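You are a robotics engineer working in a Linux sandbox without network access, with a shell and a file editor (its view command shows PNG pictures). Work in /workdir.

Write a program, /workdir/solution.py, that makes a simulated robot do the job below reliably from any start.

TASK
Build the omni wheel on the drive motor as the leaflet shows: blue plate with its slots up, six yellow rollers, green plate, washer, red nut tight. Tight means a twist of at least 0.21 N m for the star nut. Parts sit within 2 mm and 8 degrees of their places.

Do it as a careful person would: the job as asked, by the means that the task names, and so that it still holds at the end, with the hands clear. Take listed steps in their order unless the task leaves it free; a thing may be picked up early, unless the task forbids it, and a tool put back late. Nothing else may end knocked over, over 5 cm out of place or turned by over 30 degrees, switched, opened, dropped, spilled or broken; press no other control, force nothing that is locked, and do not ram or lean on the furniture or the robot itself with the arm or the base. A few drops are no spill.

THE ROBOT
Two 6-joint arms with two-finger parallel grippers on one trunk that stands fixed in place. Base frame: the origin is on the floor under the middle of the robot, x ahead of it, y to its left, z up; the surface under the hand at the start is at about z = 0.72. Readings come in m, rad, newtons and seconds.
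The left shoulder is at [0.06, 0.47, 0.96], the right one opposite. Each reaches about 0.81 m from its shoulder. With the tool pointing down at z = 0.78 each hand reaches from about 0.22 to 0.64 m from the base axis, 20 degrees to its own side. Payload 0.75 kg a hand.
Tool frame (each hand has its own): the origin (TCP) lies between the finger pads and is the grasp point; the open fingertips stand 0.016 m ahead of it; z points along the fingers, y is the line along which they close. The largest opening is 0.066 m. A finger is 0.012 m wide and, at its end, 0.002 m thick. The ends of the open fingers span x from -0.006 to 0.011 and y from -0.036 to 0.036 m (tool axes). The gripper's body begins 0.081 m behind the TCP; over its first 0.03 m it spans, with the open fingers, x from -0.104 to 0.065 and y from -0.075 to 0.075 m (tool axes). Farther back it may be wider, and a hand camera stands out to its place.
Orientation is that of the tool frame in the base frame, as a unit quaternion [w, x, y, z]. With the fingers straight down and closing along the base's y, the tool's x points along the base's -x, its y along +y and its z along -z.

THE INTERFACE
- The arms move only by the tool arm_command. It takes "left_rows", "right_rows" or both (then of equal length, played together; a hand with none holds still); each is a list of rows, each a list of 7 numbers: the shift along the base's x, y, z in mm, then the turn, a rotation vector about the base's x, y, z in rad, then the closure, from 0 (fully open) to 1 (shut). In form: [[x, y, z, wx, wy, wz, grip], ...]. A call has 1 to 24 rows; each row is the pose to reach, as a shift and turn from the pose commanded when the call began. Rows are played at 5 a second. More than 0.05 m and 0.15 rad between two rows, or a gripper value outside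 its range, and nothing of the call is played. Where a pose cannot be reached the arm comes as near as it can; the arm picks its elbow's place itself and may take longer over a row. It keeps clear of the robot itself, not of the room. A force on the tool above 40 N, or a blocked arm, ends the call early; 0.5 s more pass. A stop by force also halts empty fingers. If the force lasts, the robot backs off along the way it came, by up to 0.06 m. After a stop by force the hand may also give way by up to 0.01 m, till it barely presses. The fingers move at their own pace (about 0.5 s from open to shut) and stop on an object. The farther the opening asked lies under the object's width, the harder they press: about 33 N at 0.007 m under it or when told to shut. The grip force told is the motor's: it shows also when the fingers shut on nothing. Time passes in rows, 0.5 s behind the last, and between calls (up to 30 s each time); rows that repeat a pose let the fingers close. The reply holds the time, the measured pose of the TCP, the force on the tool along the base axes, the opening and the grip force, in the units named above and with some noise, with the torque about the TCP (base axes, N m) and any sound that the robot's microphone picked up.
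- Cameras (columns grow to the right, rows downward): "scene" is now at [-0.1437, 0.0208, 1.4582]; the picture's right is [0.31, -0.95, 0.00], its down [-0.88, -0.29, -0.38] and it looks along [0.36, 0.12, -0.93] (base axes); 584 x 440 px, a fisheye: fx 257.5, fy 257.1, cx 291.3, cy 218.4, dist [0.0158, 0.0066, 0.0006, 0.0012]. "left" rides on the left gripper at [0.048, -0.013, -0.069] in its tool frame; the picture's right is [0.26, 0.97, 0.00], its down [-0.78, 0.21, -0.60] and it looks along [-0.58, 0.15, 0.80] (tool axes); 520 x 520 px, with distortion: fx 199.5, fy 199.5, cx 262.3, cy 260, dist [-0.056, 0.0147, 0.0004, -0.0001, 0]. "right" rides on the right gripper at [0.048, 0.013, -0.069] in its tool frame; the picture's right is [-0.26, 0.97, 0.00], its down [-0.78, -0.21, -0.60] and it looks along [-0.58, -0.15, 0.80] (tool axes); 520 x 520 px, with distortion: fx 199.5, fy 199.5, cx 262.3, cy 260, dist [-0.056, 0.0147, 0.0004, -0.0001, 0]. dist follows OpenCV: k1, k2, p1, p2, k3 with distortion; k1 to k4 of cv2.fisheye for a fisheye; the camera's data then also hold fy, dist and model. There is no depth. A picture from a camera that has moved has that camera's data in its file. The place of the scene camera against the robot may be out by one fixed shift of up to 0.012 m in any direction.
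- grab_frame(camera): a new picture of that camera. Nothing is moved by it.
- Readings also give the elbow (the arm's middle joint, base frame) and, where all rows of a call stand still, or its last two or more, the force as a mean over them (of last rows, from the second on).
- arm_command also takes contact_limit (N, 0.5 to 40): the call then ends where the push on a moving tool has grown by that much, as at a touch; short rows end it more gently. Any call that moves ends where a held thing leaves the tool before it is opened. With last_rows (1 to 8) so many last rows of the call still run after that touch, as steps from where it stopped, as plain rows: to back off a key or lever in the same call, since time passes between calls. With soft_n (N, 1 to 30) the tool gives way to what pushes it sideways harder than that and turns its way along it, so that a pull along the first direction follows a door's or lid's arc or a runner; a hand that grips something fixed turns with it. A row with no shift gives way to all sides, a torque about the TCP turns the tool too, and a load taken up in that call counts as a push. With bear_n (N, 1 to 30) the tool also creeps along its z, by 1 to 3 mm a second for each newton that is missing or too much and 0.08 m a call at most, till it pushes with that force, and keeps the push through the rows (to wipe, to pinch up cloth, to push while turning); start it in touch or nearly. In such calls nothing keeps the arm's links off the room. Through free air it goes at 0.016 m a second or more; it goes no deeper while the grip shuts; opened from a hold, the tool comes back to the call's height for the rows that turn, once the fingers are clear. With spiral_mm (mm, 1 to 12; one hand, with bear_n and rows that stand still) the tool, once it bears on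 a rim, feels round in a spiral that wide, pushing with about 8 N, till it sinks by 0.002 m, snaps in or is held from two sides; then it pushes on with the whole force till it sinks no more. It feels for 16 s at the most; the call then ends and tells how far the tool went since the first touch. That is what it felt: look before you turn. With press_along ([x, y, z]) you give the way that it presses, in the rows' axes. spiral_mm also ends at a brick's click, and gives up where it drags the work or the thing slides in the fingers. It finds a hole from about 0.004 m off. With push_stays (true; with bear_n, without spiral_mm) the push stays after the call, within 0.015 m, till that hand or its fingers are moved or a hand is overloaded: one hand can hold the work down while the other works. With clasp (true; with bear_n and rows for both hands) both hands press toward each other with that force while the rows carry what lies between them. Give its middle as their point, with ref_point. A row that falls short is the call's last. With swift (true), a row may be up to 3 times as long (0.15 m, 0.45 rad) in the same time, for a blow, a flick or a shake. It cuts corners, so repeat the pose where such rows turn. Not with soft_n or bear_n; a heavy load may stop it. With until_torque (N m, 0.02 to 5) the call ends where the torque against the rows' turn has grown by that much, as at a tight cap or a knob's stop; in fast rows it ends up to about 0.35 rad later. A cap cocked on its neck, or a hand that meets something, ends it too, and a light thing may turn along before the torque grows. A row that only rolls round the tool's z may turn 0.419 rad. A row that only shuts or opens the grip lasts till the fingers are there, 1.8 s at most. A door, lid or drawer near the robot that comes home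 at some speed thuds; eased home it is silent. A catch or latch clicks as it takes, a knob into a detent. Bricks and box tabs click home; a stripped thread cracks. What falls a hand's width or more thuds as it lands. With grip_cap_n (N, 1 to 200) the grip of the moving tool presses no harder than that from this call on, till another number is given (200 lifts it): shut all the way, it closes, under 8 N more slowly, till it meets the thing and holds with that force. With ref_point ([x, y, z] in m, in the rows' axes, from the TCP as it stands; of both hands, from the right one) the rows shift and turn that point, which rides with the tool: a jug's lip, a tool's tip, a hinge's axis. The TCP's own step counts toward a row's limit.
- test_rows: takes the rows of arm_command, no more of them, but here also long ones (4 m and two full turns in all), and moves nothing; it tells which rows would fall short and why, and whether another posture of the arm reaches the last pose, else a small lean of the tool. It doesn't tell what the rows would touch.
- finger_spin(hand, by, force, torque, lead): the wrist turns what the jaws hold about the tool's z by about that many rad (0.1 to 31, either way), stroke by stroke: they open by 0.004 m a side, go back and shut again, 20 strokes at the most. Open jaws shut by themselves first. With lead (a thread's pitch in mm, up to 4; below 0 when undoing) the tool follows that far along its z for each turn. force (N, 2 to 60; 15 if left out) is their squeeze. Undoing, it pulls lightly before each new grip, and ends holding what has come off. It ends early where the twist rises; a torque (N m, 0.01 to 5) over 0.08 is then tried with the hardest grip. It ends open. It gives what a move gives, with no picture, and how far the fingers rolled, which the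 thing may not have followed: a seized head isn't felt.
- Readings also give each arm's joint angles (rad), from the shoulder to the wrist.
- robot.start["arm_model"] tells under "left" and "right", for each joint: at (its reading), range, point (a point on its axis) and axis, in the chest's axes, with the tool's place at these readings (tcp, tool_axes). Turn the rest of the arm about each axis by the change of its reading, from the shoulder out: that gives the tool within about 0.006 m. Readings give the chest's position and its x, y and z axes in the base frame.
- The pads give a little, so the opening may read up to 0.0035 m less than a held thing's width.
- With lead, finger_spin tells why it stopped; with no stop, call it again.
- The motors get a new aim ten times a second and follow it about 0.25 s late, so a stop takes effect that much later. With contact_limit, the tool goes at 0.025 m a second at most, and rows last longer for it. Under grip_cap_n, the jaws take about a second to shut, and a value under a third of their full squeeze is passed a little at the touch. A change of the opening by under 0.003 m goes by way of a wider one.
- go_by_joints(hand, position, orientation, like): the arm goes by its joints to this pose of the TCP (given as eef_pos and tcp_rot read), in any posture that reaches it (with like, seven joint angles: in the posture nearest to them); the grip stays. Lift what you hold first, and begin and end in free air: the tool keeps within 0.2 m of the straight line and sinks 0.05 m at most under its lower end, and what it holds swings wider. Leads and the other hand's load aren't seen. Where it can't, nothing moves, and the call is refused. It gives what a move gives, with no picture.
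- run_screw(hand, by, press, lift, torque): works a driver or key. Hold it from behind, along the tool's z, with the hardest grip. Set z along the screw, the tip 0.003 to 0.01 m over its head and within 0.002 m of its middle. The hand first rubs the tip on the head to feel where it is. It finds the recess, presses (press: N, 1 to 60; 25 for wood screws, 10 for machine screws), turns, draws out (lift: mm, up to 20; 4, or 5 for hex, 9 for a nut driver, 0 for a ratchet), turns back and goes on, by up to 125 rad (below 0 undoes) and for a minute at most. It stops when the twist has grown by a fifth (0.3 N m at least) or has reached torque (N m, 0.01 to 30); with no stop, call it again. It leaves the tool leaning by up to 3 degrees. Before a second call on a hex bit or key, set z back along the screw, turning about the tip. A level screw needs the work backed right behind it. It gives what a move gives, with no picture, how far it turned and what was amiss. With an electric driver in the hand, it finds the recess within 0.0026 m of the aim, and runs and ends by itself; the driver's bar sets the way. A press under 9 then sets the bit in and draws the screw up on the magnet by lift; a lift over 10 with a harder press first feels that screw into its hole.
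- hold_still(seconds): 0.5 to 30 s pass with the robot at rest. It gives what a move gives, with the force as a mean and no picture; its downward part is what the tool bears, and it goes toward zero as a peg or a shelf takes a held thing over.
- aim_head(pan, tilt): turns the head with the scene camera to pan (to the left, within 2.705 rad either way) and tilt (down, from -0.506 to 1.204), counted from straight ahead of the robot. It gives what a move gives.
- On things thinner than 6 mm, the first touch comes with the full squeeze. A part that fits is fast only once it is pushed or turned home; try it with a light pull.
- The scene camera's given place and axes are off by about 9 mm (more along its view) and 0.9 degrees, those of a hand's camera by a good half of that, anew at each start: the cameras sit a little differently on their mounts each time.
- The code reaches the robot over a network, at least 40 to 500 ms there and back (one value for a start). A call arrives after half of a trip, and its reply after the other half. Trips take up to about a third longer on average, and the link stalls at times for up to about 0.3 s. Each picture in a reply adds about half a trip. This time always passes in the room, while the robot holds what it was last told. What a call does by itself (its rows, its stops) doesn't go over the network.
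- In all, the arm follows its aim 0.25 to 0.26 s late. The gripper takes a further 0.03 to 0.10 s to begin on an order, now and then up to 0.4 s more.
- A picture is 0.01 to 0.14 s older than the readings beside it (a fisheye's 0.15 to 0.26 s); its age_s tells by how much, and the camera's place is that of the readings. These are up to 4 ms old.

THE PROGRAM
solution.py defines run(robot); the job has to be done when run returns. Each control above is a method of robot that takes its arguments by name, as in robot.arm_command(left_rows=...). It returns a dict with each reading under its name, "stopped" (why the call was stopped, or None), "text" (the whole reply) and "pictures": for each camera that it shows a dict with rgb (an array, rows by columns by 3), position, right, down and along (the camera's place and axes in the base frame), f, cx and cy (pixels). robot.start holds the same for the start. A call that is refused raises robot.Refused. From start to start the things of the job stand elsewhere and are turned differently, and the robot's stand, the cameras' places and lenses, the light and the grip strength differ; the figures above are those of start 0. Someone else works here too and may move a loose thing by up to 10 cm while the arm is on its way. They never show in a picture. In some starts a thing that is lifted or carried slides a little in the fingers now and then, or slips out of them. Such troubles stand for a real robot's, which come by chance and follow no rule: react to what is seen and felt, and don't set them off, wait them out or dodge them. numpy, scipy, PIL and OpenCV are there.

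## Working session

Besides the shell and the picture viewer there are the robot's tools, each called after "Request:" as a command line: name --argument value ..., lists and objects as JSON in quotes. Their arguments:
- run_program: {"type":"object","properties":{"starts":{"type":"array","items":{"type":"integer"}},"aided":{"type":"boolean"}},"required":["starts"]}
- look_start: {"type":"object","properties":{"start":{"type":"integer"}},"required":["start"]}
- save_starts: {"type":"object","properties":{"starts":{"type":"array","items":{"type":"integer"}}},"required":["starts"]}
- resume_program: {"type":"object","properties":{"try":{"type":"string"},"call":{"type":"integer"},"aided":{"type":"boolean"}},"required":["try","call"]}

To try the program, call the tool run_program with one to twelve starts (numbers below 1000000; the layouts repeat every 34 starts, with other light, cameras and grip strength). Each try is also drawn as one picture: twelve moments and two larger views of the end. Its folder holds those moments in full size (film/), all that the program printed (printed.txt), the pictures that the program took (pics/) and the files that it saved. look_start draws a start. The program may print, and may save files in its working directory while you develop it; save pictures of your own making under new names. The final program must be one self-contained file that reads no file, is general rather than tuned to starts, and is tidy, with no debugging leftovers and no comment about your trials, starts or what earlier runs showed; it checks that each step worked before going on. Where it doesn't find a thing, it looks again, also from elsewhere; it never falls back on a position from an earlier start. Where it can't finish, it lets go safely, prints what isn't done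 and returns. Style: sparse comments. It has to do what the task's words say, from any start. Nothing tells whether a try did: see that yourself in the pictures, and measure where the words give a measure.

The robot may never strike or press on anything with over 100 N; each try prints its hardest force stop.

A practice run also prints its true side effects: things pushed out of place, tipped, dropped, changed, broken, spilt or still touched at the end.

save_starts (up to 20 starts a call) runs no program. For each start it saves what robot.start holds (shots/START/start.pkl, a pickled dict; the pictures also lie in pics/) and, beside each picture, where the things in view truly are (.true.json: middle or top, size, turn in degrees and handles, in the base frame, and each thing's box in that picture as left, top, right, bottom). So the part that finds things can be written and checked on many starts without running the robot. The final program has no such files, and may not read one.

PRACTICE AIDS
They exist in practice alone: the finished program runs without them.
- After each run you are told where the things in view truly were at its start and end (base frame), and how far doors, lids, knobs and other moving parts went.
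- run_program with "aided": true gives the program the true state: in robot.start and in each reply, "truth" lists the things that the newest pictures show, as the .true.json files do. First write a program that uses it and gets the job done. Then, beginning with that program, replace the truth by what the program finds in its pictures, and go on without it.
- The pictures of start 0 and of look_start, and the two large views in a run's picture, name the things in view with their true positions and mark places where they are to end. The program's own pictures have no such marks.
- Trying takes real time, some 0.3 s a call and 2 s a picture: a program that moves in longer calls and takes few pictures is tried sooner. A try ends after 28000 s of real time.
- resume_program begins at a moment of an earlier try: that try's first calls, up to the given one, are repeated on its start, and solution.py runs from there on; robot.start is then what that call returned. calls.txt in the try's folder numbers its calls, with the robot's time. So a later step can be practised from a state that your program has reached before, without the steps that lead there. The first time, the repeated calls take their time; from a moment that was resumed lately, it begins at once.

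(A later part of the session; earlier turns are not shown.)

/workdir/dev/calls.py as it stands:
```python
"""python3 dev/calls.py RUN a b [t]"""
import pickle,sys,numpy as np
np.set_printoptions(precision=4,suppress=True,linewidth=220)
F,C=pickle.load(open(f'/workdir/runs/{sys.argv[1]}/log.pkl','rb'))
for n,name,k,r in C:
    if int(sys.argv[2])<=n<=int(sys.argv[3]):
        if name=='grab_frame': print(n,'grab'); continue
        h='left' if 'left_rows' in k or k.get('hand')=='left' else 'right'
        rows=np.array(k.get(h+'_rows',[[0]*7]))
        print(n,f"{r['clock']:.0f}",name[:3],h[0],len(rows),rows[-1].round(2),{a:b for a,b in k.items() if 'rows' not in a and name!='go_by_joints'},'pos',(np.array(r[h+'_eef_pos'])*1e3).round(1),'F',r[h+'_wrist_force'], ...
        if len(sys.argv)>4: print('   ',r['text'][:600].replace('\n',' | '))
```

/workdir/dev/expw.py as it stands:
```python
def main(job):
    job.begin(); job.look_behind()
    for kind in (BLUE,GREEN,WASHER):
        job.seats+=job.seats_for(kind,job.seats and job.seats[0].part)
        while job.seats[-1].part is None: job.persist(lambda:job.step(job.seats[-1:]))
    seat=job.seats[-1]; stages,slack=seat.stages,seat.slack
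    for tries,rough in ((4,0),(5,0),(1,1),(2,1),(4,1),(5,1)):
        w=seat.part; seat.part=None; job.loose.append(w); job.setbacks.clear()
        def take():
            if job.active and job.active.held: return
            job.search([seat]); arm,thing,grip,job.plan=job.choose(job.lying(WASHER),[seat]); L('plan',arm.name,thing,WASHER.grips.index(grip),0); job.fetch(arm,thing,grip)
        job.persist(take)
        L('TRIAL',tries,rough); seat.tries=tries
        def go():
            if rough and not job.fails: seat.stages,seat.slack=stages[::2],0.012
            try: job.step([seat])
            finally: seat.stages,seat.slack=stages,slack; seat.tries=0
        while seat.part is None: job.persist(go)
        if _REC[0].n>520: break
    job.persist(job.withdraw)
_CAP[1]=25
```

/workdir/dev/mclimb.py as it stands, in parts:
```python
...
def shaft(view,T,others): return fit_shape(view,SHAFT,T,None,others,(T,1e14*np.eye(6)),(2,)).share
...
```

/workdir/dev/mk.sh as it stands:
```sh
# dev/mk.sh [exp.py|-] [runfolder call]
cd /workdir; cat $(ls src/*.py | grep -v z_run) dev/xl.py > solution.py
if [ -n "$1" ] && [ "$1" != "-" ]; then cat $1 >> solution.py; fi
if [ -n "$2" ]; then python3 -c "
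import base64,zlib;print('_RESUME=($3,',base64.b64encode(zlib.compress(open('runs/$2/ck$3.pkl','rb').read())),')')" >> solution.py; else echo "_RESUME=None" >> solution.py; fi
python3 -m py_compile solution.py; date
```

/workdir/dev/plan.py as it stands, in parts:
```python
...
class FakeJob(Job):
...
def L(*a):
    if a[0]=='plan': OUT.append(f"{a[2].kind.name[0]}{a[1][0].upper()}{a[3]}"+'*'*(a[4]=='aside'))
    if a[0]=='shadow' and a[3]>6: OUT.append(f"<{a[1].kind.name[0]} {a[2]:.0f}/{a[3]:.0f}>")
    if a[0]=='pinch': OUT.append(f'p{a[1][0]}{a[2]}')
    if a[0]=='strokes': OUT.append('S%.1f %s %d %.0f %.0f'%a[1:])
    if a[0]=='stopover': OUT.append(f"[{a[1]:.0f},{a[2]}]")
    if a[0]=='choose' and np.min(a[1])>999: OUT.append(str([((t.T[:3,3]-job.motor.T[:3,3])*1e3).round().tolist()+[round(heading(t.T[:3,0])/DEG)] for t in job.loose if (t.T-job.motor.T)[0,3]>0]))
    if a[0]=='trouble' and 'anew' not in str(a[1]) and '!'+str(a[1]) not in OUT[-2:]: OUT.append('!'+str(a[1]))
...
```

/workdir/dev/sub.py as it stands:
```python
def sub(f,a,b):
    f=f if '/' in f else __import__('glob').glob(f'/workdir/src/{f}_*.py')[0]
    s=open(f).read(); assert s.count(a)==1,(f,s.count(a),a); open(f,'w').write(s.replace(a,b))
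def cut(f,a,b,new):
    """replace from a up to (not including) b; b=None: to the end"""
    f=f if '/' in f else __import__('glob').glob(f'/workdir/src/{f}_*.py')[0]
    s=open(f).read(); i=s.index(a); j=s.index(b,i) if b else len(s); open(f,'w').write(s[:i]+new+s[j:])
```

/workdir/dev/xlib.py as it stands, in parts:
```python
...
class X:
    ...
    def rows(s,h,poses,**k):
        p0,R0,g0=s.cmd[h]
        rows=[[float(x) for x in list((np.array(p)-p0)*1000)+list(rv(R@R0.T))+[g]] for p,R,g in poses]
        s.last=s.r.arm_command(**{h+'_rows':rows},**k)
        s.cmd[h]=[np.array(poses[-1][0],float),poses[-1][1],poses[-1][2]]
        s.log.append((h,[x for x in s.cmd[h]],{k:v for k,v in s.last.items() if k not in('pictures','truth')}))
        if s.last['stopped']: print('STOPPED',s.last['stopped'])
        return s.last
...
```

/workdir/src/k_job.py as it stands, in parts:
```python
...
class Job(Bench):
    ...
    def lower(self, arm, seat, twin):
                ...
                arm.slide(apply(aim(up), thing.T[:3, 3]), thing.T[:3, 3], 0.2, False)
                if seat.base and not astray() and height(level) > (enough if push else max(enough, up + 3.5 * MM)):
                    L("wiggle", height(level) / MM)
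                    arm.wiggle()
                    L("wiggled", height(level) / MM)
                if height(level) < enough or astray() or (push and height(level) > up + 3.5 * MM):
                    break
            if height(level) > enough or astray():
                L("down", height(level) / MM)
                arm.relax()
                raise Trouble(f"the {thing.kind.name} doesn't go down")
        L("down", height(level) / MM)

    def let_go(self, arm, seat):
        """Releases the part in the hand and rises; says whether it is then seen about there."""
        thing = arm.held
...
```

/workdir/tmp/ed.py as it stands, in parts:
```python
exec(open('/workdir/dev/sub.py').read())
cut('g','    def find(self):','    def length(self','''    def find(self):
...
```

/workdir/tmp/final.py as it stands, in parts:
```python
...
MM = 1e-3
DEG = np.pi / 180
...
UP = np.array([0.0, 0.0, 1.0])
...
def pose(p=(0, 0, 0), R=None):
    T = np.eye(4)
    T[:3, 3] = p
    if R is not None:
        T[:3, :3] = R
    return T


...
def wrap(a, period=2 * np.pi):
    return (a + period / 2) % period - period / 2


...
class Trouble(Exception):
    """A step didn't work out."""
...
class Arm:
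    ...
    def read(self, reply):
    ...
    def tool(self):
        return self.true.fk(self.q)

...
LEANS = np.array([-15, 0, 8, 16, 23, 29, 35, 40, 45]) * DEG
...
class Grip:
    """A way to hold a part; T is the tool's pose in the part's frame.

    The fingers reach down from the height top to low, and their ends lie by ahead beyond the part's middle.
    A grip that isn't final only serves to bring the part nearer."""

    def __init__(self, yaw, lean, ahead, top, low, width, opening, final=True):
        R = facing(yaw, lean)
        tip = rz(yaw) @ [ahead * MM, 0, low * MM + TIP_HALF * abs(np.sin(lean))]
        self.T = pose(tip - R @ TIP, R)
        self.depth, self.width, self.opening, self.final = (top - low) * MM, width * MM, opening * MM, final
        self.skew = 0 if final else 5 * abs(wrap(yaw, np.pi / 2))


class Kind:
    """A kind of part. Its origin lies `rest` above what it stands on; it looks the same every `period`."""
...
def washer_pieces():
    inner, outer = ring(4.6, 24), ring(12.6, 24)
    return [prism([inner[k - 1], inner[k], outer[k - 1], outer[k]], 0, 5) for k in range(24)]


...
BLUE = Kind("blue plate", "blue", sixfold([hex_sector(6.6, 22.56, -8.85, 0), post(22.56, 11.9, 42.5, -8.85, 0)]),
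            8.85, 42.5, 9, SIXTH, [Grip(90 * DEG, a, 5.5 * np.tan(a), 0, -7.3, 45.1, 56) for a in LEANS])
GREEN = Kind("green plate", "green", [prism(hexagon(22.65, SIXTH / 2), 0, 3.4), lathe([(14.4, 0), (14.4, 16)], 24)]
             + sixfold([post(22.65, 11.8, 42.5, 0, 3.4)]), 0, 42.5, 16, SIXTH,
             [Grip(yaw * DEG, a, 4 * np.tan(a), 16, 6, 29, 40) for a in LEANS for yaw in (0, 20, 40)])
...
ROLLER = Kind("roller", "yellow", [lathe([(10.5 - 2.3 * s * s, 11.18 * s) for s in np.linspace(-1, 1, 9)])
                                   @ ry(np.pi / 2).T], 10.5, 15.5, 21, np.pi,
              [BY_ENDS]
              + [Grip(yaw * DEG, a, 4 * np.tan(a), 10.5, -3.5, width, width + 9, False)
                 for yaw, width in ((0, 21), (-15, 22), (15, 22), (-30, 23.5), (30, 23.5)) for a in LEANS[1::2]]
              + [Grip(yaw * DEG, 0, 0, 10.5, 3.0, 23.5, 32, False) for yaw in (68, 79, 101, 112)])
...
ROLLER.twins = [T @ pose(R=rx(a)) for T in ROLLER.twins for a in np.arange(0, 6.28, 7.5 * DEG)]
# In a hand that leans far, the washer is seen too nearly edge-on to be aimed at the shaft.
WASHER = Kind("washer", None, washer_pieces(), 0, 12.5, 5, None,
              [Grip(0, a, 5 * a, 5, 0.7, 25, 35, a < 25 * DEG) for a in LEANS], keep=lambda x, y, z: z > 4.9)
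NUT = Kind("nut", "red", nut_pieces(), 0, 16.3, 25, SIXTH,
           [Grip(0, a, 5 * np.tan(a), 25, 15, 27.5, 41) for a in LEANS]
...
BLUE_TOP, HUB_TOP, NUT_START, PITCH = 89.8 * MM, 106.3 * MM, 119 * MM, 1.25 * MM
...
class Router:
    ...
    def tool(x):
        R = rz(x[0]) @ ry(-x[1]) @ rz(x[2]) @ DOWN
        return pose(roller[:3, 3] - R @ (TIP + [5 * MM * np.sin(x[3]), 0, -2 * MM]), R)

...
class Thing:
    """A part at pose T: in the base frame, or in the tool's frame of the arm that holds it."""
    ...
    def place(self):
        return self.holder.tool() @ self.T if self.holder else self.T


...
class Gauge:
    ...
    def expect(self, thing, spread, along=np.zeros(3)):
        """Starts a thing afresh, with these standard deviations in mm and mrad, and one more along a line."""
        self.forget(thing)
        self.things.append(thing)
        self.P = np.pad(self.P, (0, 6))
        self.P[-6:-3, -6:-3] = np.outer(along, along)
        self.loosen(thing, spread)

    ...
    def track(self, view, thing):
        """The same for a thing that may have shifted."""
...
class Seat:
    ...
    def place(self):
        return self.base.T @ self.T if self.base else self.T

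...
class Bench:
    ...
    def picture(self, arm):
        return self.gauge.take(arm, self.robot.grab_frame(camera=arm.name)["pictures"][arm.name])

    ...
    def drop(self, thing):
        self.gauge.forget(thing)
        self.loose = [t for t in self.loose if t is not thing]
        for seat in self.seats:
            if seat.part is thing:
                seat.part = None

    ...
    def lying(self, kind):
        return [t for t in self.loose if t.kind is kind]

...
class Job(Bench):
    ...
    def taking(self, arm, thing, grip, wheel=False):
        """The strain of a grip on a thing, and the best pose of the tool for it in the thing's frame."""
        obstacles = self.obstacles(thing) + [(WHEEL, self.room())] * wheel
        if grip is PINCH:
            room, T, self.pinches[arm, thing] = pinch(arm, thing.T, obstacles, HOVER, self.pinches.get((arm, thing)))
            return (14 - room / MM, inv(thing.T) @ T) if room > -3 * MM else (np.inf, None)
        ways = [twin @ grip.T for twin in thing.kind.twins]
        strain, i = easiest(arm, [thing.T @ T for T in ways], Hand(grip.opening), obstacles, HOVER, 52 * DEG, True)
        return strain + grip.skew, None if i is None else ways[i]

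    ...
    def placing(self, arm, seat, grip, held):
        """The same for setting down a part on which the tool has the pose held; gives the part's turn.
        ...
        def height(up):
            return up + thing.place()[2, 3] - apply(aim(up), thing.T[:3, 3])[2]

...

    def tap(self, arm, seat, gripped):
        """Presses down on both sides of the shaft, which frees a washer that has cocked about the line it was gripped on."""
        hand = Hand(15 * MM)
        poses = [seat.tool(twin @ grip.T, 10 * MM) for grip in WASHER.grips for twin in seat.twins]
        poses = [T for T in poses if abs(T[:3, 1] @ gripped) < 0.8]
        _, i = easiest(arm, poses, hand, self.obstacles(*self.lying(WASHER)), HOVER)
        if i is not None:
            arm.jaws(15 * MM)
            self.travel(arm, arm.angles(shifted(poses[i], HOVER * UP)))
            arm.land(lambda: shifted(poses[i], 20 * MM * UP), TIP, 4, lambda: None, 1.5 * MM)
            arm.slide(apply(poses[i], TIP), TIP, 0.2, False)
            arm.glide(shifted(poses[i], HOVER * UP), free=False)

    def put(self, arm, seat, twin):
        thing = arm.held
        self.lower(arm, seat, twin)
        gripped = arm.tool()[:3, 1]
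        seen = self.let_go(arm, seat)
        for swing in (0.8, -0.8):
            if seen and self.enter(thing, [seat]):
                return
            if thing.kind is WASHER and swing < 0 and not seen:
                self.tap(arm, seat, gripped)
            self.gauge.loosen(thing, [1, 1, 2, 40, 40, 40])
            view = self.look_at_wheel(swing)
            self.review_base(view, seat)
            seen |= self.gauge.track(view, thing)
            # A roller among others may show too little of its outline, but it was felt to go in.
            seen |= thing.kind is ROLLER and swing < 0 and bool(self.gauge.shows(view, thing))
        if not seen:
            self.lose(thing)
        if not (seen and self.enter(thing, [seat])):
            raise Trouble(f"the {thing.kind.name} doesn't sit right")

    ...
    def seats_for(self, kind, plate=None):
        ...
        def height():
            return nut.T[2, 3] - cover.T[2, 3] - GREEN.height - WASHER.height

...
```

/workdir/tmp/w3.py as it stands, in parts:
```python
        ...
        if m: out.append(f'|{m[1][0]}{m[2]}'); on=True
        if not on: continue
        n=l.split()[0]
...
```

```bash
cd /workdir; sed -i 's/if not on: continue/if not on or not l.strip(): continue/' tmp/w3.py; python3 tmp/w3.py 032 | tail -n +22
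```

```text
   342 2 1: @352 rel[-0.5,0.1,2.7]t0/0 w14.9 >11.2 D11.2 sits[0.3,0.8,-1.1] |r4 !368:the_grip_on_failed |r0 !388:the_grip_on_failed |r3
   403 4 1: @420 rel[0.2,0.2,2.3]t0/0 D9.8 !437:no_sit_right
== 032_start156
   |l4
   175 4 0: @184 rel[1.3,-1.6,0.8]t1/2 w16.3 >11.9 D4.1 sits[1.5,-0.4,-1.1] |l4 !201:the_grip_on_failed |r4
   217 5 0: @225 rel[-2.4,-2.5,3.3]t0/1 w19.3 >11.2 D6.1 sits[-0.1,0.3,-0.4] |l4
   246 1 1: @254 rel[-1.0,0.0,2.7]t1/2 w14.4 >11.8 D11.8 !272:no_sit_right sits[1.5,-4.9,6.8] |r4 !284:is_no_longer_where_it_ |l4 !296:is_no_longer_where_it_ |l3 !310:is_no_longer_where_it_ |l0 !322:is_no_longer_where_it_
== 032_start24
   |r2 @127 rel[-1.4,-2.8,0.5]t0/1 D-0.1 !131:has_to_be_gripped_anew |l3 @161 rel[1.4,-1.5,-0.9]t0/2 D4.0 sits[0.7,-1.3,-0.3] |l3
   177 4 0: @185 rel[0.5,-0.4,0.8]t0/1 w18.9 >7.8 D3.0 sits[0.2,0.0,-0.3] |l3
   211 5 0: @227 rel[0.3,-0.6,-0.8]t0/1 D5.0 sits[-1.3,-0.7,1.6] |l3
   251 1 1: @259 rel[1.6,-1.4,-0.1]t0/1 D3.4 sits[-0.1,0.0,0.8] |l3
   275 2 1: @283 rel[0.9,-0.9,-1.2]t1/2 D3.5 sits[-1.2,-0.0,1.7] |l0
   300 4 1: @310 rel[4.7,-1.1,0.3]t0/4 D16.2 !311:no_go_down @329 rel[2.5,-1.8,-4.7]t0/4 D2.4 sits[2.5,0.3,-0.2] sits[1.9,-0.3,-1.7] |l0
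   352 5 1: @361 rel[2.3,-1.1,-4.9]t1/3 D9.3 sits[2.0,-2.1,1.0] sits[2.0,-2.2,1.1] sits[2.0,-2.2,1.0] !369:no_sit_right sits[2.0,-2.2,1.0] |l3 !373:is_no_longer_where_it_ |l8 @398 rel[-2.1,1.7,2.4]t14/24 D-1.3 !402:has_to_be_gripped_anew |l3 !434:can't_be_made_out_in_t |l3 @523 rel[0.2,-0.7,-1.0]t1/2 D5.0 sits[0.2,-0.2,-0.0]
== 032_start27
   |r0 @154 rel[-0.5,-0.5,-0.4]t1/1 D5.8 sits[0.2,0.2,0.2] |r4 !174:the_grip_on_failed |r3 !187:can't_be_made_out_in_t |r3
   206 4 0: @214 rel[-0.1,-0.2,0.0]t0/0 w17.0 >6.5 D3.8 sits[-0.0,-0.7,0.5] |r4
   232 5 0: @241 rel[-0.8,0.1,-0.5]t0/1 D2.4 sits[-1.3,-0.5,0.5] |r4
   257 1 1: @265 rel[-0.9,0.2,-0.6]t0/0 w14.8 >9.7 D9.7 sits[-0.3,0.2,-0.5] |r4
   282 2 1: @290 rel[-0.7,-0.8,-0.5]t0/0 D3.5 sits[-2.1,-2.7,3.4] sits[-0.7,-2.9,1.7] sits[-0.5,-0.5,0.1] |r4
   311 4 1: @326 rel[-0.3,-0.1,-1.1]t0/1 w13.9 >9.3 D9.3 !328:no_go_down !332:can't_be_made_out_in_t !335:can't_be_made_out_in_t @346 rel[0.5,-1.2,-1.3]t0/70 D3.5 !350:has_to_be_gripped_anew |r0 !365:has_turned_in_the_fing @381 rel[0.0,-0.4,0.1]t1/22 w20.5 >19.7 w18.6 >17.1 D17.1 !385:no_go_down @397 rel[-0.9,-0.5,-1.8]t1/8 D3.4 sits[0.1,0.1,0.2] |r4 !412:the_grip_on_failed |r3
   427 5 1: @437 rel[-0.5,0.1,0.2]t0/0 D1.6 sits[-1.3,-1.1,1.5]
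== 032_start35
   |l4 !152:the_arm_is_held_up |r4
   177 4 0: @185 rel[0.2,-0.1,0.5]t1/1 w18.6 >18.1 w18.1 >16.9 D16.9 !189:no_go_down @201 rel[0.5,-0.3,-0.5]t2/3 D4.6 sits[-0.9,-0.9,1.0] |l4 !222:the_grip_on_failed |r4 !241:the_grip_on_failed |l0
   266 5 0: @276 rel[0.8,-0.2,0.7]t1/0 w19.0 >19.0 D19.0 !278:no_go_down @295 rel[1.4,0.1,1.3]t1/1 w18.5 >9.1 D3.4 sits[-0.6,-0.0,0.4] |l4 !313:the_grip_on_failed |r4 !330:the_grip_on_failed |l0 !346:the_grip_on_failed |l3 !362:the_grip_on_failed |r4 !385:the_grip_on_failed |l4 !399:the_grip_on_failed |l0
   416 1 1: @424 rel[1.0,-0.9,1.3]t0/1 D3.1 sits[-0.8,-0.1,-0.8] |l4
   444 2 1: @460 rel[0.7,-0.2,-0.1]t0/1 D6.9 sits[0.1,-0.3,0.2] |l4
   478 4 1: @487 rel[0.3,0.0,0.6]t0/1 D17.0 !488:no_go_down @498 rel[3.7,-1.7,-1.3]t0/1 w16.2 >11.6 D5.5 sits[-0.3,-0.2,-0.8] |l4
   517 5 1: @532 rel[2.2,-1.6,-0.5]t1/1 D6.4 sits[-0.2,-0.0,0.6]
== 032_start73
   |r4 @140 rel[-1.2,-0.4,1.6]t0/2 w16.5 >16.0 w15.9 >14.6 w9.4 >9.0 w7.9 >4.4 D4.4 sits[-1.1,0.1,0.5] |l4 !164:the_grip_on_failed |r4 !178:the_grip_on_failed |l3 !193:the_grip_on_failed |l0
   224 4 0: @232 rel[0.7,-0.8,2.8]t1/2 w19.5 >8.9 D4.0 sits[0.6,0.6,0.1] |l4
   255 5 0: @280 rel[0.7,-0.9,1.7]t1/3 w17.0 >10.3 w8.4 >3.7 D3.7 sits[-0.8,1.7,0.9] |l4
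   302 1 1: @310 rel[-0.7,1.4,3.4]t0/2 w16.7 >15.3 D15.3 !312:no_go_down !316:has_turned_in_the_fing @332 rel[0.9,5.8,-0.7]t0/24 w17.6 >15.9 D15.9 !334:no_go_down @346 rel[8.2,-1.1,1.4]t14/39 D0.5 !350:has_to_be_gripped_anew |l4 @381 rel[-0.8,0.0,2.7]t0/0 D4.6 sits[-0.5,0.5,1.3] |l4
   397 2 1: @405 rel[-1.7,0.7,3.9]t0/2 D1.8 sits[-1.1,1.4,2.0] |l4
   421 4 1: @429 rel[-1.5,0.3,3.6]t1/1 D15.3 !430:no_go_down !434:has_turned_in_the_fing @444 rel[0.5,5.6,4.0]t14/24 D1.4 !448:has_to_be_gripped_anew |l4 @481 rel[0.4,-2.3,3.1]t0/1 D-1.0 !485:has_to_be_gripped_anew |l3 @515 rel[-0.5,-0.5,1.9]t0/1 D2.4 sits[-0.7,0.8,2.3] |l4
   531 5 1: @539 rel[-1.7,0.4,2.6]t0/1 w15.1 >12.0 D12.0 sits[-0.5,1.6,2.2]
```

```bash
cd /workdir; awk '$1>=416 && $1<=440' runs/032_start155/log.txt | grep -v "route" | cut -c1-170; python3 dev/calls.py 032_start155 426 436;  awk '$1>=252 && $1<=286' runs/032_start156/log.txt | grep -v "route" | cut -c1-170; python3 - <<'E'
import pickle
for run,a,b in (('032_start155',418,446),('032_start156',252,330)):
    F,C=pickle.load(open(f'/workdir/runs/{run}/log.pkl','rb'))
    for n,name,k,r in C:
        if a<=n<=b and name=='grab_frame':
            t=r.get('truth'); t=t['things'] if isinstance(t,dict) else t
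            print(run,n,[(x['centre'],x['tilt']) for x in t if x['name']=='thick washer'])
E
```

```text
 416   696   slide [0.1, 0.6, -2.9] extra [-1.3, 1.8, -0.8] err [-0.7, -1.0, -1.8] | q-pred [-0.4, -0.2, 5.4, -0.3, -1.8, -0.3] pred [1, 5, 0, -1, -3, 5]
 417   698   slide [0.8, 1.1, -1.4] extra [1.2, 1.0, 3.0] err [-0.8, 0.2, -1.3] | q-pred [1.0, -2.4, 8.9, 0.2, -6.6, -0.2] pred [1, 17, -30, 0, 19, 0]
 418   699   slide [0.8, -0.2, 1.3] extra [3.5, -4.6, 0.0] err [0.6, -0.7, -0.3] | q-pred [-1.2, 2.7, -4.5, -0.6, 3.3, -1.7] pred [-1, 2, -7, 0, 5, -1]
 419   700   slide [-0.6, 0.7, 0.3] extra [-3.3, 4.3, -0.0] err [0.7, 0.3, 0.8] | q-pred [-0.5, 2.0, -6.3, 0.9, 2.5, -0.5] pred [1, 0, -1, 0, 2, 2]
 419   700 landed [-0.7, -0.3, -0.8, 0.3, -0.5, 0.2]
 420   702   slide [-0.7, -0.3, -18.0] extra [-1.2, -1.1, -2.0] err [3.1, 2.4, 6.8] | q-pred [0.8, -5.1, -7.6, -3.1, -7.5, 1.5] pred [0, 0, 60, -1, -66, 4]
 420   702 down 9.829524348035855
 422   706   follow r err [0.6, 1.0, -0.6, -0.0, 0.2, 0.1] half [5.3, 14.2, 8.1, 2.0, 2.4, 5.5] bend 0.42
 424      fit#151 washer pic 424 share 0.37 n 12 odd 5 blur 1.9 d [-1.6, -2.0, -0.8, -0.8, 0.5, 0.3]
 424      fit#152 washer pic 424 share 0.52 n 18 odd 3 blur 5.9 d [-3.7, -3.6, -2.2, 7.6, 1.1, -0.6]
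 425   711   follow r err [1.4, -0.2, -1.5, 0.0, -0.1, -0.2] half [5.3, 14.2, 8.1, 2.0, 2.4, 5.5] bend 0.64
 426      fit#153 motor pic 426 share 0.77 n 161 odd 1 blur 1.2 d [-0.3, -0.0, 0.8, 0.0, -0.1, 0.1]
 426      fit#154 washer pic 426 share 0.51 n 12 odd 5 blur 3.0 d [3.1, -1.3, -0.5, -0.5, 0.3, 0.5]
 426      fit#155 washer pic 426 share 0.56 n 11 odd 2 blur 6.1 d [4.4, -3.3, 1.4, 4.4, -0.5, 1.1]
 428   716   follow r err [-1.2, 2.3, 2.1, 0.3, -0.3, 0.3] half [5.1, 14.6, 8.1, 2.1, 2.5, 5.5] bend 0.61
 429   717   follow r err [-0.1, -0.9, -0.9, -0.0, 0.1, -0.2] half [4.4, 15.2, 7.9, 2.5, 2.4, 5.6] bend 0.63
 430   718   slide [0.2, 1.0, -5.1] extra [0.9, -0.6, 0.3] err [-0.3, -1.2, -2.4] | q-pred [-0.2, 3.8, -0.4, -0.6, 2.9, 2.5] pred [0, 9, 0, 1, -7, -3]
 430   718 gate [0.3, 1.2, 2.4, 0.3, -0.5, 0.2]
 431   720   slide [0.3, 1.2, 0.0] extra [-3.3, 3.3, -0.7] err [0.8, -0.7, 0.4] | q-pred [-1.6, -0.6, 0.2, 0.4, -1.1, -0.8] pred [1, 0, 1, 0, -5, 0]
 432   721   slide [-0.8, 0.7, -2.0] extra [-0.1, 0.0, 0.0] err [1.0, -0.4, 0.8] | q-pred [-1.6, 0.2, -2.4, 0.5, 0.0, 0.0] pred [2, 0, 7, 0, -7, 0]
 432   721 landed [-1.0, 0.4, -0.8, -0.0, -0.1, 0.4]
 433   723   slide [-1.0, 0.4, -20.8] extra [-0.1, 0.5, -1.0] err [4.0, 2.7, 10.9] | q-pred [0.2, -9.8, -12.3, 0.2, -2.3, -0.1] pred [2, 14, 42, 5, -57, -8]
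 434   725   follow r err [-0.1, 0.1, 0.3, -0.2, -0.0, 0.1] half [4.7, 14.9, 7.4, 2.8, 2.7, 5.8] bend 0.60
 436   730   follow r err [-1.4, -0.8, 0.0, -0.7, 0.3, 0.2] half [4.7, 14.9, 7.4, 2.8, 2.7, 5.8] bend 0.64
 437      fit#156 motor pic 437 share 0.74 n 162 odd 3 blur 1.1 d [-0.7, -0.2, 0.9, -0.3, 0.1, -0.3]
 437      fit#157 washer pic 437 share 0.48 n 12 odd 2 blur 3.5 d [-0.4, -3.6, 0.1, -1.5, 0.2, 0.5]
 437      fit#158 washer pic 437 share 0.00 n 0 odd 4 blur 6.3 d [-4.4, -8.0, -1.9, -4.0, 1.9, 1.6]
 437   730 trouble the washer doesn't sit right
 438   732 checkpoint
 439   736   follow r err [1.4, -1.6, 0.5, 0.2, 0.1, -0.6] half [4.5, 14.8, 7.2, 2.6, 2.9, 6.0] bend 0.72
 440      fit#159 motor pic 440 share 0.79 n 177 odd 2 blur 1.2 d [1.0, -0.3, 0.2, 0.1, -0.1, 0.0]
 440      fit#160 washer pic 440 share 0.67 n 24 odd 3 blur 4.5 d [-2.1, 0.6, -14.9, 0.3, 1.1, -0.6]
 440      fit#161 washer pic 440 share 0.42 n 10 odd 5 blur 4.5 d [3.5, 10.3, -15.2, 4.4, 0.9, -3.8]
 440      fit#162 washer pic 440 share 0.48 n 16 odd 6 blur 3.9 d [6.4, 17.5, -62.5, 3.0, -1.1, 2.1]
426 grab
427 714 arm r 2 [0.   0.   0.   0.   0.   0.   0.77] {} pos [ 547.7 -115.3  893.5] F [5.3, 3.9, -1.3] T [-0.03, -0.07, -0.07] open 0.0146 0.0 
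428 716 arm r 5 [  0.92  32.49 -13.28   0.02   0.    -0.15   0.77] {} pos [549.5 -85.8 893.3] F [-9.0, -5.7, -0.4] T [-0.01, 0.03, 0.1] open 0.0146 0.1 
429 717 arm r 4 [  0.96  -6.87 -15.06  -0.01   0.02  -0.     0.77] {} pos [550.6 -89.  882.3] F [0.3, 0.5, 1.6] T [-0.1, 0.1, -0.04] open 0.0146 0.0 
430 718 arm r 3 [ 1.04  0.31 -4.74  0.    0.    0.    0.77] {} pos [550.6 -89.1 874.9] F [-2.8, -2.5, 0.9] T [-0.08, 0.04, -0.05] open 0.0146 0.0 
431 720 arm r 2 [-3.    4.45 -0.69  0.    0.    0.    0.77] {} pos [551.6 -88.7 875.3] F [0.4, 1.5, 2.0] T [-0.05, 0.04, 0.06] open 0.0146 0.0 
432 721 arm r 2 [-0.87  0.74 -2.01  0.    0.    0.    0.77] {} pos [551.8 -88.4 874. ] F [1.5, 0.2, 2.9] T [-0.05, 0.02, 0.04] open 0.0146 0.1 
433 723 arm r 7 [ -1.14   0.85 -21.78   0.     0.     0.     0.77] {} pos [554.4 -85.4 864. ] F [2.5, -0.1, 7.4] T [-0.08, -0.04, -0.07] open 0.0147 1.1 
434 725 arm r 5 [ 7.28 -4.6  61.55  0.02 -0.03 -0.01  0.77] {} pos [550.6 -88.  891.5] F [1.1, 1.0, -3.7] T [0.06, -0.05, 0.06] open 0.0145 0.1 
435 726 arm r 2 [0. 0. 0. 0. 0. 0. 0.] {} pos [551.3 -88.5 893.4] F [4.8, 3.2, -1.9] T [-0.05, -0.01, 0.06] open 0.066 0.0 
436 730 arm r 16 [-30.74   5.01  -2.36   0.01   0.04  -1.46   0.  ] {} pos [524.1 -86.1 894.8] F [2.1, 1.6, -2.0] T [0.05, 0.03, 0.05] open 0.066 0.0 
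 252   458   slide [-0.2, -0.1, -4.6] extra [-0.0, 0.3, -0.4] err [0.0, 0.2, -1.0] | q-pred [0.0, 0.5, 2.4, 0.0, -3.0, 0.9] pred [0, 4, 8, 0, -14, 0]
 253   459   slide [-0.1, -0.1, -2.2] extra [0.0, 0.2, -0.5] err [0.2, 0.3, -0.3] | q-pred [0.3, -0.0, 1.1, 0.1, -1.3, 0.2] pred [0, 2, 3, 0, -6, 0]
 253   459 landed [-0.2, -0.3, 0.3, 0.5, 0.2, 0.0]
 254   461   slide [-0.2, -0.3, -16.9] extra [0.5, 0.2, -0.2] err [1.0, -0.8, 11.4] | q-pred [0.2, -16.6, -5.4, -1.1, 12.1, 1.6] pred [0, 22, 18, -1, -39, 0]
 254   461 wiggle 14.376191504662739
 255   466 wiggled 11.849507277552961
 255   466 down 11.849507277552961
 257   471   follow l err [-0.5, 0.2, -0.1, 0.4, 0.3, -0.2] half [4.3, 14.1, 7.9, 3.1, 2.5, 4.8] bend 0.80
 259      fit#107 washer pic 259 share 0.31 n 10 odd 2 blur 2.0 d [1.4, -0.3, 1.0, 0.8, -0.0, -0.0]
 259      fit#108 washer pic 259 share 0.31 n 10 odd 8 blur 5.8 d [-6.7, -8.8, -4.9, -0.1, 1.5, 2.2]
 260   476   follow l err [0.7, 0.7, 1.0, 0.1, 0.1, 0.0] half [4.3, 14.1, 7.9, 3.1, 2.5, 4.8] bend 0.66
 261      fit#109 motor pic 261 share 0.71 n 150 odd 2 blur 1.2 d [-0.2, -1.5, -1.0, 0.2, 0.1, 0.1]
 261      fit#110 washer pic 261 share 0.47 n 11 odd 9 blur 2.8 d [4.1, -2.9, -0.8, -2.5, -0.5, -0.2]
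 261      fit#111 washer pic 261 share 0.62 n 17 odd 4 blur 5.8 d [5.7, -3.1, -3.6, -5.7, 3.0, 4.2]
 263   481   follow l err [-0.7, 1.3, -1.6, -0.1, 0.4, 0.1] half [4.5, 14.1, 7.8, 2.9, 2.4, 4.9] bend 0.69
 264   482   follow l err [0.5, 0.1, 0.5, 0.1, -0.3, -0.2] half [4.5, 14.1, 7.0, 2.9, 3.0, 4.9] bend 0.69
 265   484   slide [-0.7, -0.0, -6.5] extra [0.1, -0.1, -0.0] err [0.5, 0.3, 0.6] | q-pred [1.1, 3.7, -10.3, -3.0, 9.7, 3.7] pred [-1, 4, 14, 4, -16, -10]
 265   484 gate [-0.5, -0.3, -0.6, -0.2, 0.1, -0.0]
 266   485   slide [-0.5, -0.3, -3.0] extra [-0.1, 0.1, -0.9] err [0.1, 0.4, -0.5] | q-pred [0.5, 0.7, 0.2, -0.1, 0.5, 0.5] pred [-1, 1, 8, 3, -9, -7]
 267   486   slide [-0.1, -0.4, -1.1] extra [0.0, -0.0, -0.1] err [-0.4, -0.1, -0.4] | q-pred [-0.5, 0.1, 1.1, -0.1, -0.7, -0.7] pred [-1, 2, 0, 1, -2, -2]
 267   486 landed [0.4, 0.1, 0.4, -0.2, 0.1, -0.0]
 268   488   slide [0.4, 0.1, -19.6] extra [-0.2, -0.3, -0.2] err [-0.4, -1.2, 0.5] | q-pred [-2.2, 2.2, -5.2, 2.5, 2.9, 2.5] pred [0, 22, 25, 13, -42, -25]
 269   490   follow l err [-1.7, -0.2, -1.2, 0.1, -0.2, -0.1] half [4.7, 14.1, 7.3, 2.8, 3.0, 4.9] bend 0.69
 271   496   follow l err [0.5, -1.0, 1.4, -0.1, -0.0, 0.1] half [4.7, 14.1, 7.3, 2.8, 3.0, 4.9] bend 0.66
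 272      fit#112 motor pic 272 share 0.68 n 142 odd 4 blur 1.3 d [1.9, 2.0, -0.8, -0.3, 0.2, 0.0]
 272      fit#113 washer pic 272 share 0.50 n 13 odd 4 blur 3.4 d [-2.0, 5.5, -2.4, -0.1, 0.3, 0.2]
 272      fit#114 washer pic 272 share 0.54 n 13 odd 2 blur 6.2 d [-2.1, 5.8, -1.7, 1.1, 3.1, 3.6]
 272   496 trouble the washer doesn't sit right
 273   499 checkpoint
 274   503   follow l err [-1.3, 0.2, -2.2, 0.3, 0.1, -0.7] half [4.8, 14.1, 7.0, 2.7, 3.0, 5.2] bend 0.75
 275      fit#115 motor pic 275 share 0.79 n 165 odd 1 blur 1.2 d [0.8, -0.5, 0.5, -0.0, 0.1, 0.2]
 275      fit#116 washer pic 275 share 0.69 n 19 odd 3 blur 4.3 d [0.9, -5.2, -2.1, 0.4, 0.5, -0.1]
 275      fit#117 washer pic 275 share 0.53 n 16 odd 4 blur 4.3 d [-4.1, 10.9, -23.6, 3.0, 1.1, 1.7]
 275      fit#118 washer pic 275 share 0.67 n 6 odd 7 blur 3.8 d [6.2, -4.8, 6.6, 0.6, -10.0, -4.6]
 276   508   follow l err [1.2, -0.6, 6.9, -0.3, -0.4, 0.5] half [4.4, 14.2, 6.3, 2.4, 2.9, 6.0] bend 0.74
 277      fit#119 motor pic 277 share 0.71 n 143 odd 1 blur 1.1 d [-0.0, 1.4, -0.6, -0.2, 0.0, -0.1]
 277      fit#120 washer pic 277 share 0.47 n 15 odd 7 blur 4.3 d [3.8, 10.5, -9.1, 0.7, 0.5, 0.1]
 277      fit#121 washer pic 277 share 0.54 n 19 odd 5 blur 4.3 d [3.7, 13.6, -22.9, 6.2, 5.0, 1.0]
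 277      fit#122 washer pic 277 share 0.31 n 8 odd 3 blur 3.8 d [-2.9, -4.3, 1.9, -0.6, 3.2, 4.3]
 278   512   follow l err [-0.2, -0.0, -1.3, -0.2, 0.3, -0.2] half [4.3, 14.2, 6.1, 2.4, 3.0, 6.0] bend 0.96
 279      fit#123 motor pic 279 share 0.82 n 210 odd 2 blur 1.1 d [0.3, -1.3, 0.1, 0.0, -0.0, 0.3]
 279      fit#124 washer pic 279 share 0.55 n 16 odd 1 blur 4.3 d [0.5, -0.3, -7.7, 0.1, 0.5, -0.7]
 279      fit#125 washer pic 279 share 0.65 n 18 odd 6 blur 4.3 d [-4.0, 7.7, -0.6, -1.1, -1.2, 0.7]
 279   512 spotted washer@[489.5, 17.2, 833.7] yaw -11.5 tilt 48.5 | err [-10.5, 9.2, -4.3] yaw 0.0 tilt 80
 279      fit#126 washer pic 279 share 0.33 n 4 odd 10 blur 3.8 d [17.4, 16.6, -48.2, 4.4, -9.9, -6.0]
 279   512 sits [1.5, -4.9, 6.8, 22.9, -42.6, -1.2] washer@[489.5, 17.2, 833.7] yaw -11.5 tilt 48.5 | err [-10.5, 9.2, -4.3] yaw 0.0 tilt 80
 279   512 choose [[5.4]]
 279   512 plan right washer@[489.5, 17.2, 833.7] yaw -11.5 tilt 48.5 | err [-10.5, 9.2, -4.3] yaw 0.0 tilt 80 4 0
 281   520   follow l err [-0.9, 0.8, 3.6, 0.3, -0.7, -0.0] half [4.4, 14.3, 6.1, 3.0, 2.9, 6.0] bend 2.03
 283   528   follow r err [0.4, -0.6, -2.1, -0.3, -0.1, 0.3] half [5.0, 10.1, 6.9, 2.5, 2.1, 4.2] bend 0.81
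 284      fit#127 washer pic 284 share 0.46 n 18 odd 7 blur 6.3 d [-7.6, 2.6, -7.5, -0.1, -0.5, -0.6]
 284      fit#128 washer pic 284 share 0.49 n 14 odd 15 blur 8.8 d [10.9, 13.1, 0.4, -1.8, -0.8, -0.6]
 284   528 trouble the washer is no longer where it was
 285   530 checkpoint
032_start155 424 [([0.556, -0.08, 0.838], 75)]
032_start155 426 [([0.556, -0.08, 0.838], 75)]
032_start155 437 [([0.558, -0.078, 0.838], 90)]
032_start155 440 [([0.558, -0.078, 0.838], 90)]
032_start155 442 [([0.558, -0.078, 0.838], 90)]
032_start155 444 [([0.558, -0.078, 0.838], 90)]
032_start155 446 [([0.558, -0.078, 0.838], 90)]
032_start156 259 [([0.501, 0.014, 0.842], 45)]
032_start156 261 [([0.501, 0.014, 0.842], 45)]
032_start156 272 [([0.5, 0.008, 0.838], 80)]
032_start156 275 [([0.5, 0.008, 0.838], 80)]
032_start156 277 [([0.5, 0.008, 0.838], 80)]
032_start156 279 [([0.5, 0.008, 0.838], 80)]
032_start156 284 [([0.5, 0.008, 0.838], 80)]
032_start156 289 [([0.5, 0.008, 0.838], 80)]
032_start156 291 [([0.5, 0.008, 0.838], 80)]
032_start156 293 [([0.5, 0.008, 0.838], 80)]
032_start156 296 [([0.5, 0.008, 0.838], 80)]
032_start156 300 [([0.5, 0.008, 0.838], 80)]
032_start156 302 [([0.5, 0.008, 0.838], 80)]
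032_start156 304 [([0.5, 0.008, 0.838], 80)]
032_start156 307 [([0.5, 0.008, 0.838], 80)]
032_start156 310 [([0.5, 0.008, 0.838], 80)]
032_start156 315 [([0.5, 0.008, 0.838], 80)]
032_start156 317 [([0.5, 0.008, 0.838], 80)]
032_start156 319 [([0.5, 0.008, 0.838], 80)]
032_start156 322 [([0.5, 0.008, 0.838], 80)]
032_start156 326 [([0.5, 0.008, 0.838], 80)]
032_start156 328 [([0.5, 0.008, 0.838], 80)]
032_start156 330 [([0.5, 0.008, 0.838], 80)]
```

```bash
cd /workdir; python3 - <<'E'
exec(open('dev/sub.py').read())
cut('k','    def tap(self','    def put(self','')
sub('k','''        gripped = arm.tool()[:3, 1]
''','')
sub('k','''            if thing.kind is WASHER and swing < 0 and not seen:
                self.tap(arm, seat, gripped)
''','')
sub('k','''        L("down", height(level) / MM)

    def let_go''','''        L("down", height(level) / MM)
        if seat.base and thing.kind is WASHER:
            # A washer that has met the shaft's tip may have swung round and passed beside it.
            if not self.gauge.track(self.picture(arm), thing) or thing.place()[2, 2] < np.cos(0.3):
                raise Trouble("the washer has turned in the fingers")

    def let_go''')
sub('f','''    A grip that isn't final only serves to bring the part nearer."""

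    def __init__(self, yaw, lean, ahead, top, low, width, opening, final=True):''','''    A grip that isn't final only serves to bring the part nearer. The strain counts against choosing it."""

    def __init__(self, yaw, lean, ahead, top, low, width, opening, final=True, strain=0.0):''')
sub('f','''self.skew = 0 if final else 5 * abs(wrap(yaw, np.pi / 2))''','''self.strain = strain if final else 5 * abs(wrap(yaw, np.pi / 2))''')
sub('k','grip.skew','grip.strain')
cut('f','# In a hand that leans far','NUT = Kind','''# The more nearly edge-on the camera sees the washer, the worse it can be aimed at the shaft.
WASHER = Kind("washer", None, washer_pieces(), 0, 12.5, 5, None,
              [Grip(0, a, 5 * a, 5, 0.7, 25, 35, a < 25 * DEG, 12 * max(a + 0.2, 0) ** 2)
               for a in [*LEANS, -8 * DEG, -22 * DEG, -28 * DEG]], keep=lambda x, y, z: z > 4.9)
''')
E
python3 dev/final.py tmp/final.py; grep -n "def facing" -A6 src/a_head.py
cat > tmp/wp.py <<'E'
import sys; args=sys.argv[1:]
exec(open('/workdir/dev/plan.py').read())
for n in map(int,args):
    job=FakeJob.__new__(FakeJob); job.__init__(n)
    for t in list(job.loose):
        if t.kind in (BLUE,ROLLER,GREEN): job.drop(t)
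    for k,z in ((BLUE,BLUE_TOP),(GREEN,BLUE_TOP)): job.gauge.expect(Thing(k,job.motor.T@pose(z*UP)),[1]*6)
    seat=job.seats_for(WASHER)[0]; w=job.lying(WASHER)[0]; rows=[]
    for a in job.arms:
        for i,g in enumerate(WASHER.grips):
            if g.final:
                t=job.taking(a,w,g)[0]; p=job.placing(a,seat,g,g.T)[0]
                rows.append((min(t,99)+p,f"{a.name[0]}{i}:{t-g.strain:.1f}+{p:.1f}"))
    print(n,job.motor.T[:2,3],*[r[1] for r in sorted(rows)[:5]])
E
time sh dev/par.sh tmp/wp.py
```

```text
once: ['run']
undefined: set()
long: [] lines 2431
0 [0.45  0.015] r0:1.2+2.6 r10:1.3+2.5 r11:1.5+2.5 r3:1.2+2.6 r4:1.4+2.5
1 [0.5   0.015] r10:1.4+3.0 r11:1.6+2.8 r4:1.5+3.0 l4:inf+2.6 l10:inf+2.7
2 [0.45  0.065] r11:1.5+3.0 r10:1.3+4.2 r4:1.3+3.7 l3:inf+2.1 l0:inf+2.1
3 [0.45  0.265] l0:1.6+1.9 l9:1.7+1.8 l10:1.6+2.0 l11:1.9+2.2 l1:2.4+1.7
4 [ 0.4   -0.135] r0:1.1+1.9 r9:1.2+1.8 r10:1.2+2.1 r11:1.4+2.3 r1:1.8+1.8
5 [0.5   0.015] r10:1.3+3.0 r11:1.5+2.8 r4:1.3+3.0 l4:inf+2.6 l10:inf+2.6
6 [0.45  0.065] r11:1.6+3.0 r10:1.4+4.2 r4:1.4+3.7 l3:inf+2.1 l0:inf+2.1
7 [ 0.45  -0.035] r0:1.1+2.2 r9:1.0+2.3 r10:1.3+2.2 r11:1.5+2.4 r2:1.1+2.3
8 [ 0.5   -0.085] r0:1.1+2.2 r9:1.0+2.3 r10:1.3+2.2 r11:1.5+2.4 r2:1.1+2.3
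9 [0.45  0.165] l11:3.1+2.3 l10:5.1+2.1 l4:5.2+2.1 l2:inf+1.8 l9:inf+1.9
10 [ 0.45  -0.035] r0:1.2+2.2 r9:1.1+2.3 r10:1.3+2.2 r11:1.5+2.4 r2:1.1+2.3
11 [ 0.45  -0.035] r0:1.1+2.2 r9:1.0+2.3 r10:1.3+2.2 r11:1.5+2.4 r2:1.1+2.3
12 [ 0.45  -0.035] r0:1.1+2.2 r9:1.0+2.3 r10:1.3+2.2 r11:1.5+2.4 r2:1.1+2.3
13 [ 0.5   -0.135] r9:1.0+2.0 r0:1.1+2.1 r10:1.3+2.2 r1:1.2+2.2 r11:1.5+2.4
14 [ 0.45  -0.035] r0:1.1+2.2 r9:1.0+2.3 r10:1.3+2.2 r11:1.5+2.4 r2:1.1+2.3
15 [ 0.45  -0.135] r9:1.0+1.9 r0:1.1+1.9 r10:1.3+2.1 r1:1.3+1.9 r11:1.5+2.3
16 [ 0.5   -0.135] r9:1.1+2.0 r0:1.1+2.1 r10:1.3+2.2 r11:1.5+2.4 r1:1.3+2.2
17 [ 0.45  -0.135] r9:1.1+1.9 r0:1.1+1.9 r10:1.3+2.1 r11:1.5+2.3 r1:1.4+1.9
18 [0.45  0.015] r0:1.2+2.6 r10:1.3+2.5 r11:1.5+2.5 r3:1.2+2.6 r4:1.3+2.5
19 [ 0.55  -0.085] r0:1.2+2.6 r10:1.4+2.5 r11:1.6+2.5 r3:1.2+2.6 r4:1.4+2.5
20 [0.5   0.015] r10:1.3+3.0 r11:1.5+2.8 r4:1.4+3.0 l4:inf+2.6 l10:inf+2.7
21 [ 0.45  -0.035] r0:1.2+2.2 r9:1.1+2.3 r10:1.4+2.2 r11:1.6+2.4 r2:1.1+2.3
22 [0.45  0.065] r11:1.5+3.0 r10:1.3+4.2 r4:1.4+3.7 l3:inf+2.1 l9:inf+2.1
23 [0.45  0.065] r11:1.5+3.0 r10:1.3+4.2 r4:1.4+3.7 l3:inf+2.1 l0:inf+2.1
24 [0.5   0.065] l3:inf+2.3 l0:inf+2.3 l4:inf+2.3 l10:inf+2.3 l11:inf+2.4
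25 [ 0.45  -0.035] r0:1.2+2.2 r9:1.1+2.3 r10:1.3+2.2 r11:1.5+2.4 r2:1.1+2.3
26 [0.45  0.165] l11:3.0+2.3 l10:4.8+2.1 l4:5.7+2.1 l2:inf+1.8 l9:inf+1.9
27 [ 0.5   -0.035] r0:1.1+2.6 r10:1.3+2.5 r11:1.5+2.6 r3:1.1+2.5 r4:1.3+2.4
28 [ 0.45  -0.035] r0:1.1+2.2 r9:1.1+2.3 r10:1.3+2.2 r11:1.5+2.4 r2:1.2+2.3
29 [ 0.45  -0.085] r9:1.0+2.0 r0:1.1+2.0 r10:1.3+2.2 r1:1.2+2.1 r11:1.5+2.3
30 [0.45  0.165] l11:4.0+2.3 l2:inf+1.8 l9:inf+1.9 l1:inf+1.9 l0:inf+1.9
31 [ 0.45  -0.035] r0:1.1+2.2 r9:1.0+2.3 r10:1.3+2.2 r11:1.5+2.4 r2:1.0+2.3
32 [ 0.45  -0.085] r9:1.1+2.0 r0:1.2+2.0 r10:1.4+2.2 r1:1.1+2.1 r11:1.5+2.3
33 [ 0.45  -0.135] r9:1.0+1.9 r0:1.1+1.9 r10:1.3+2.1 r1:1.3+1.9 r11:1.5+2.3
real	0m8.612s
user	0m14.568s
sys	0m0.180s
```

```bash
cd /workdir; sed -i 's/((4,0),(5,0),(1,1),(2,1),(4,1),(5,1))/((4,0),(5,0),(4,1),(5,1),(4,1),(5,1))/; s/>520/>400/' dev/expw.py; sh dev/mk.sh dev/expw.py
```

```text
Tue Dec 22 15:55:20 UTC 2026
```

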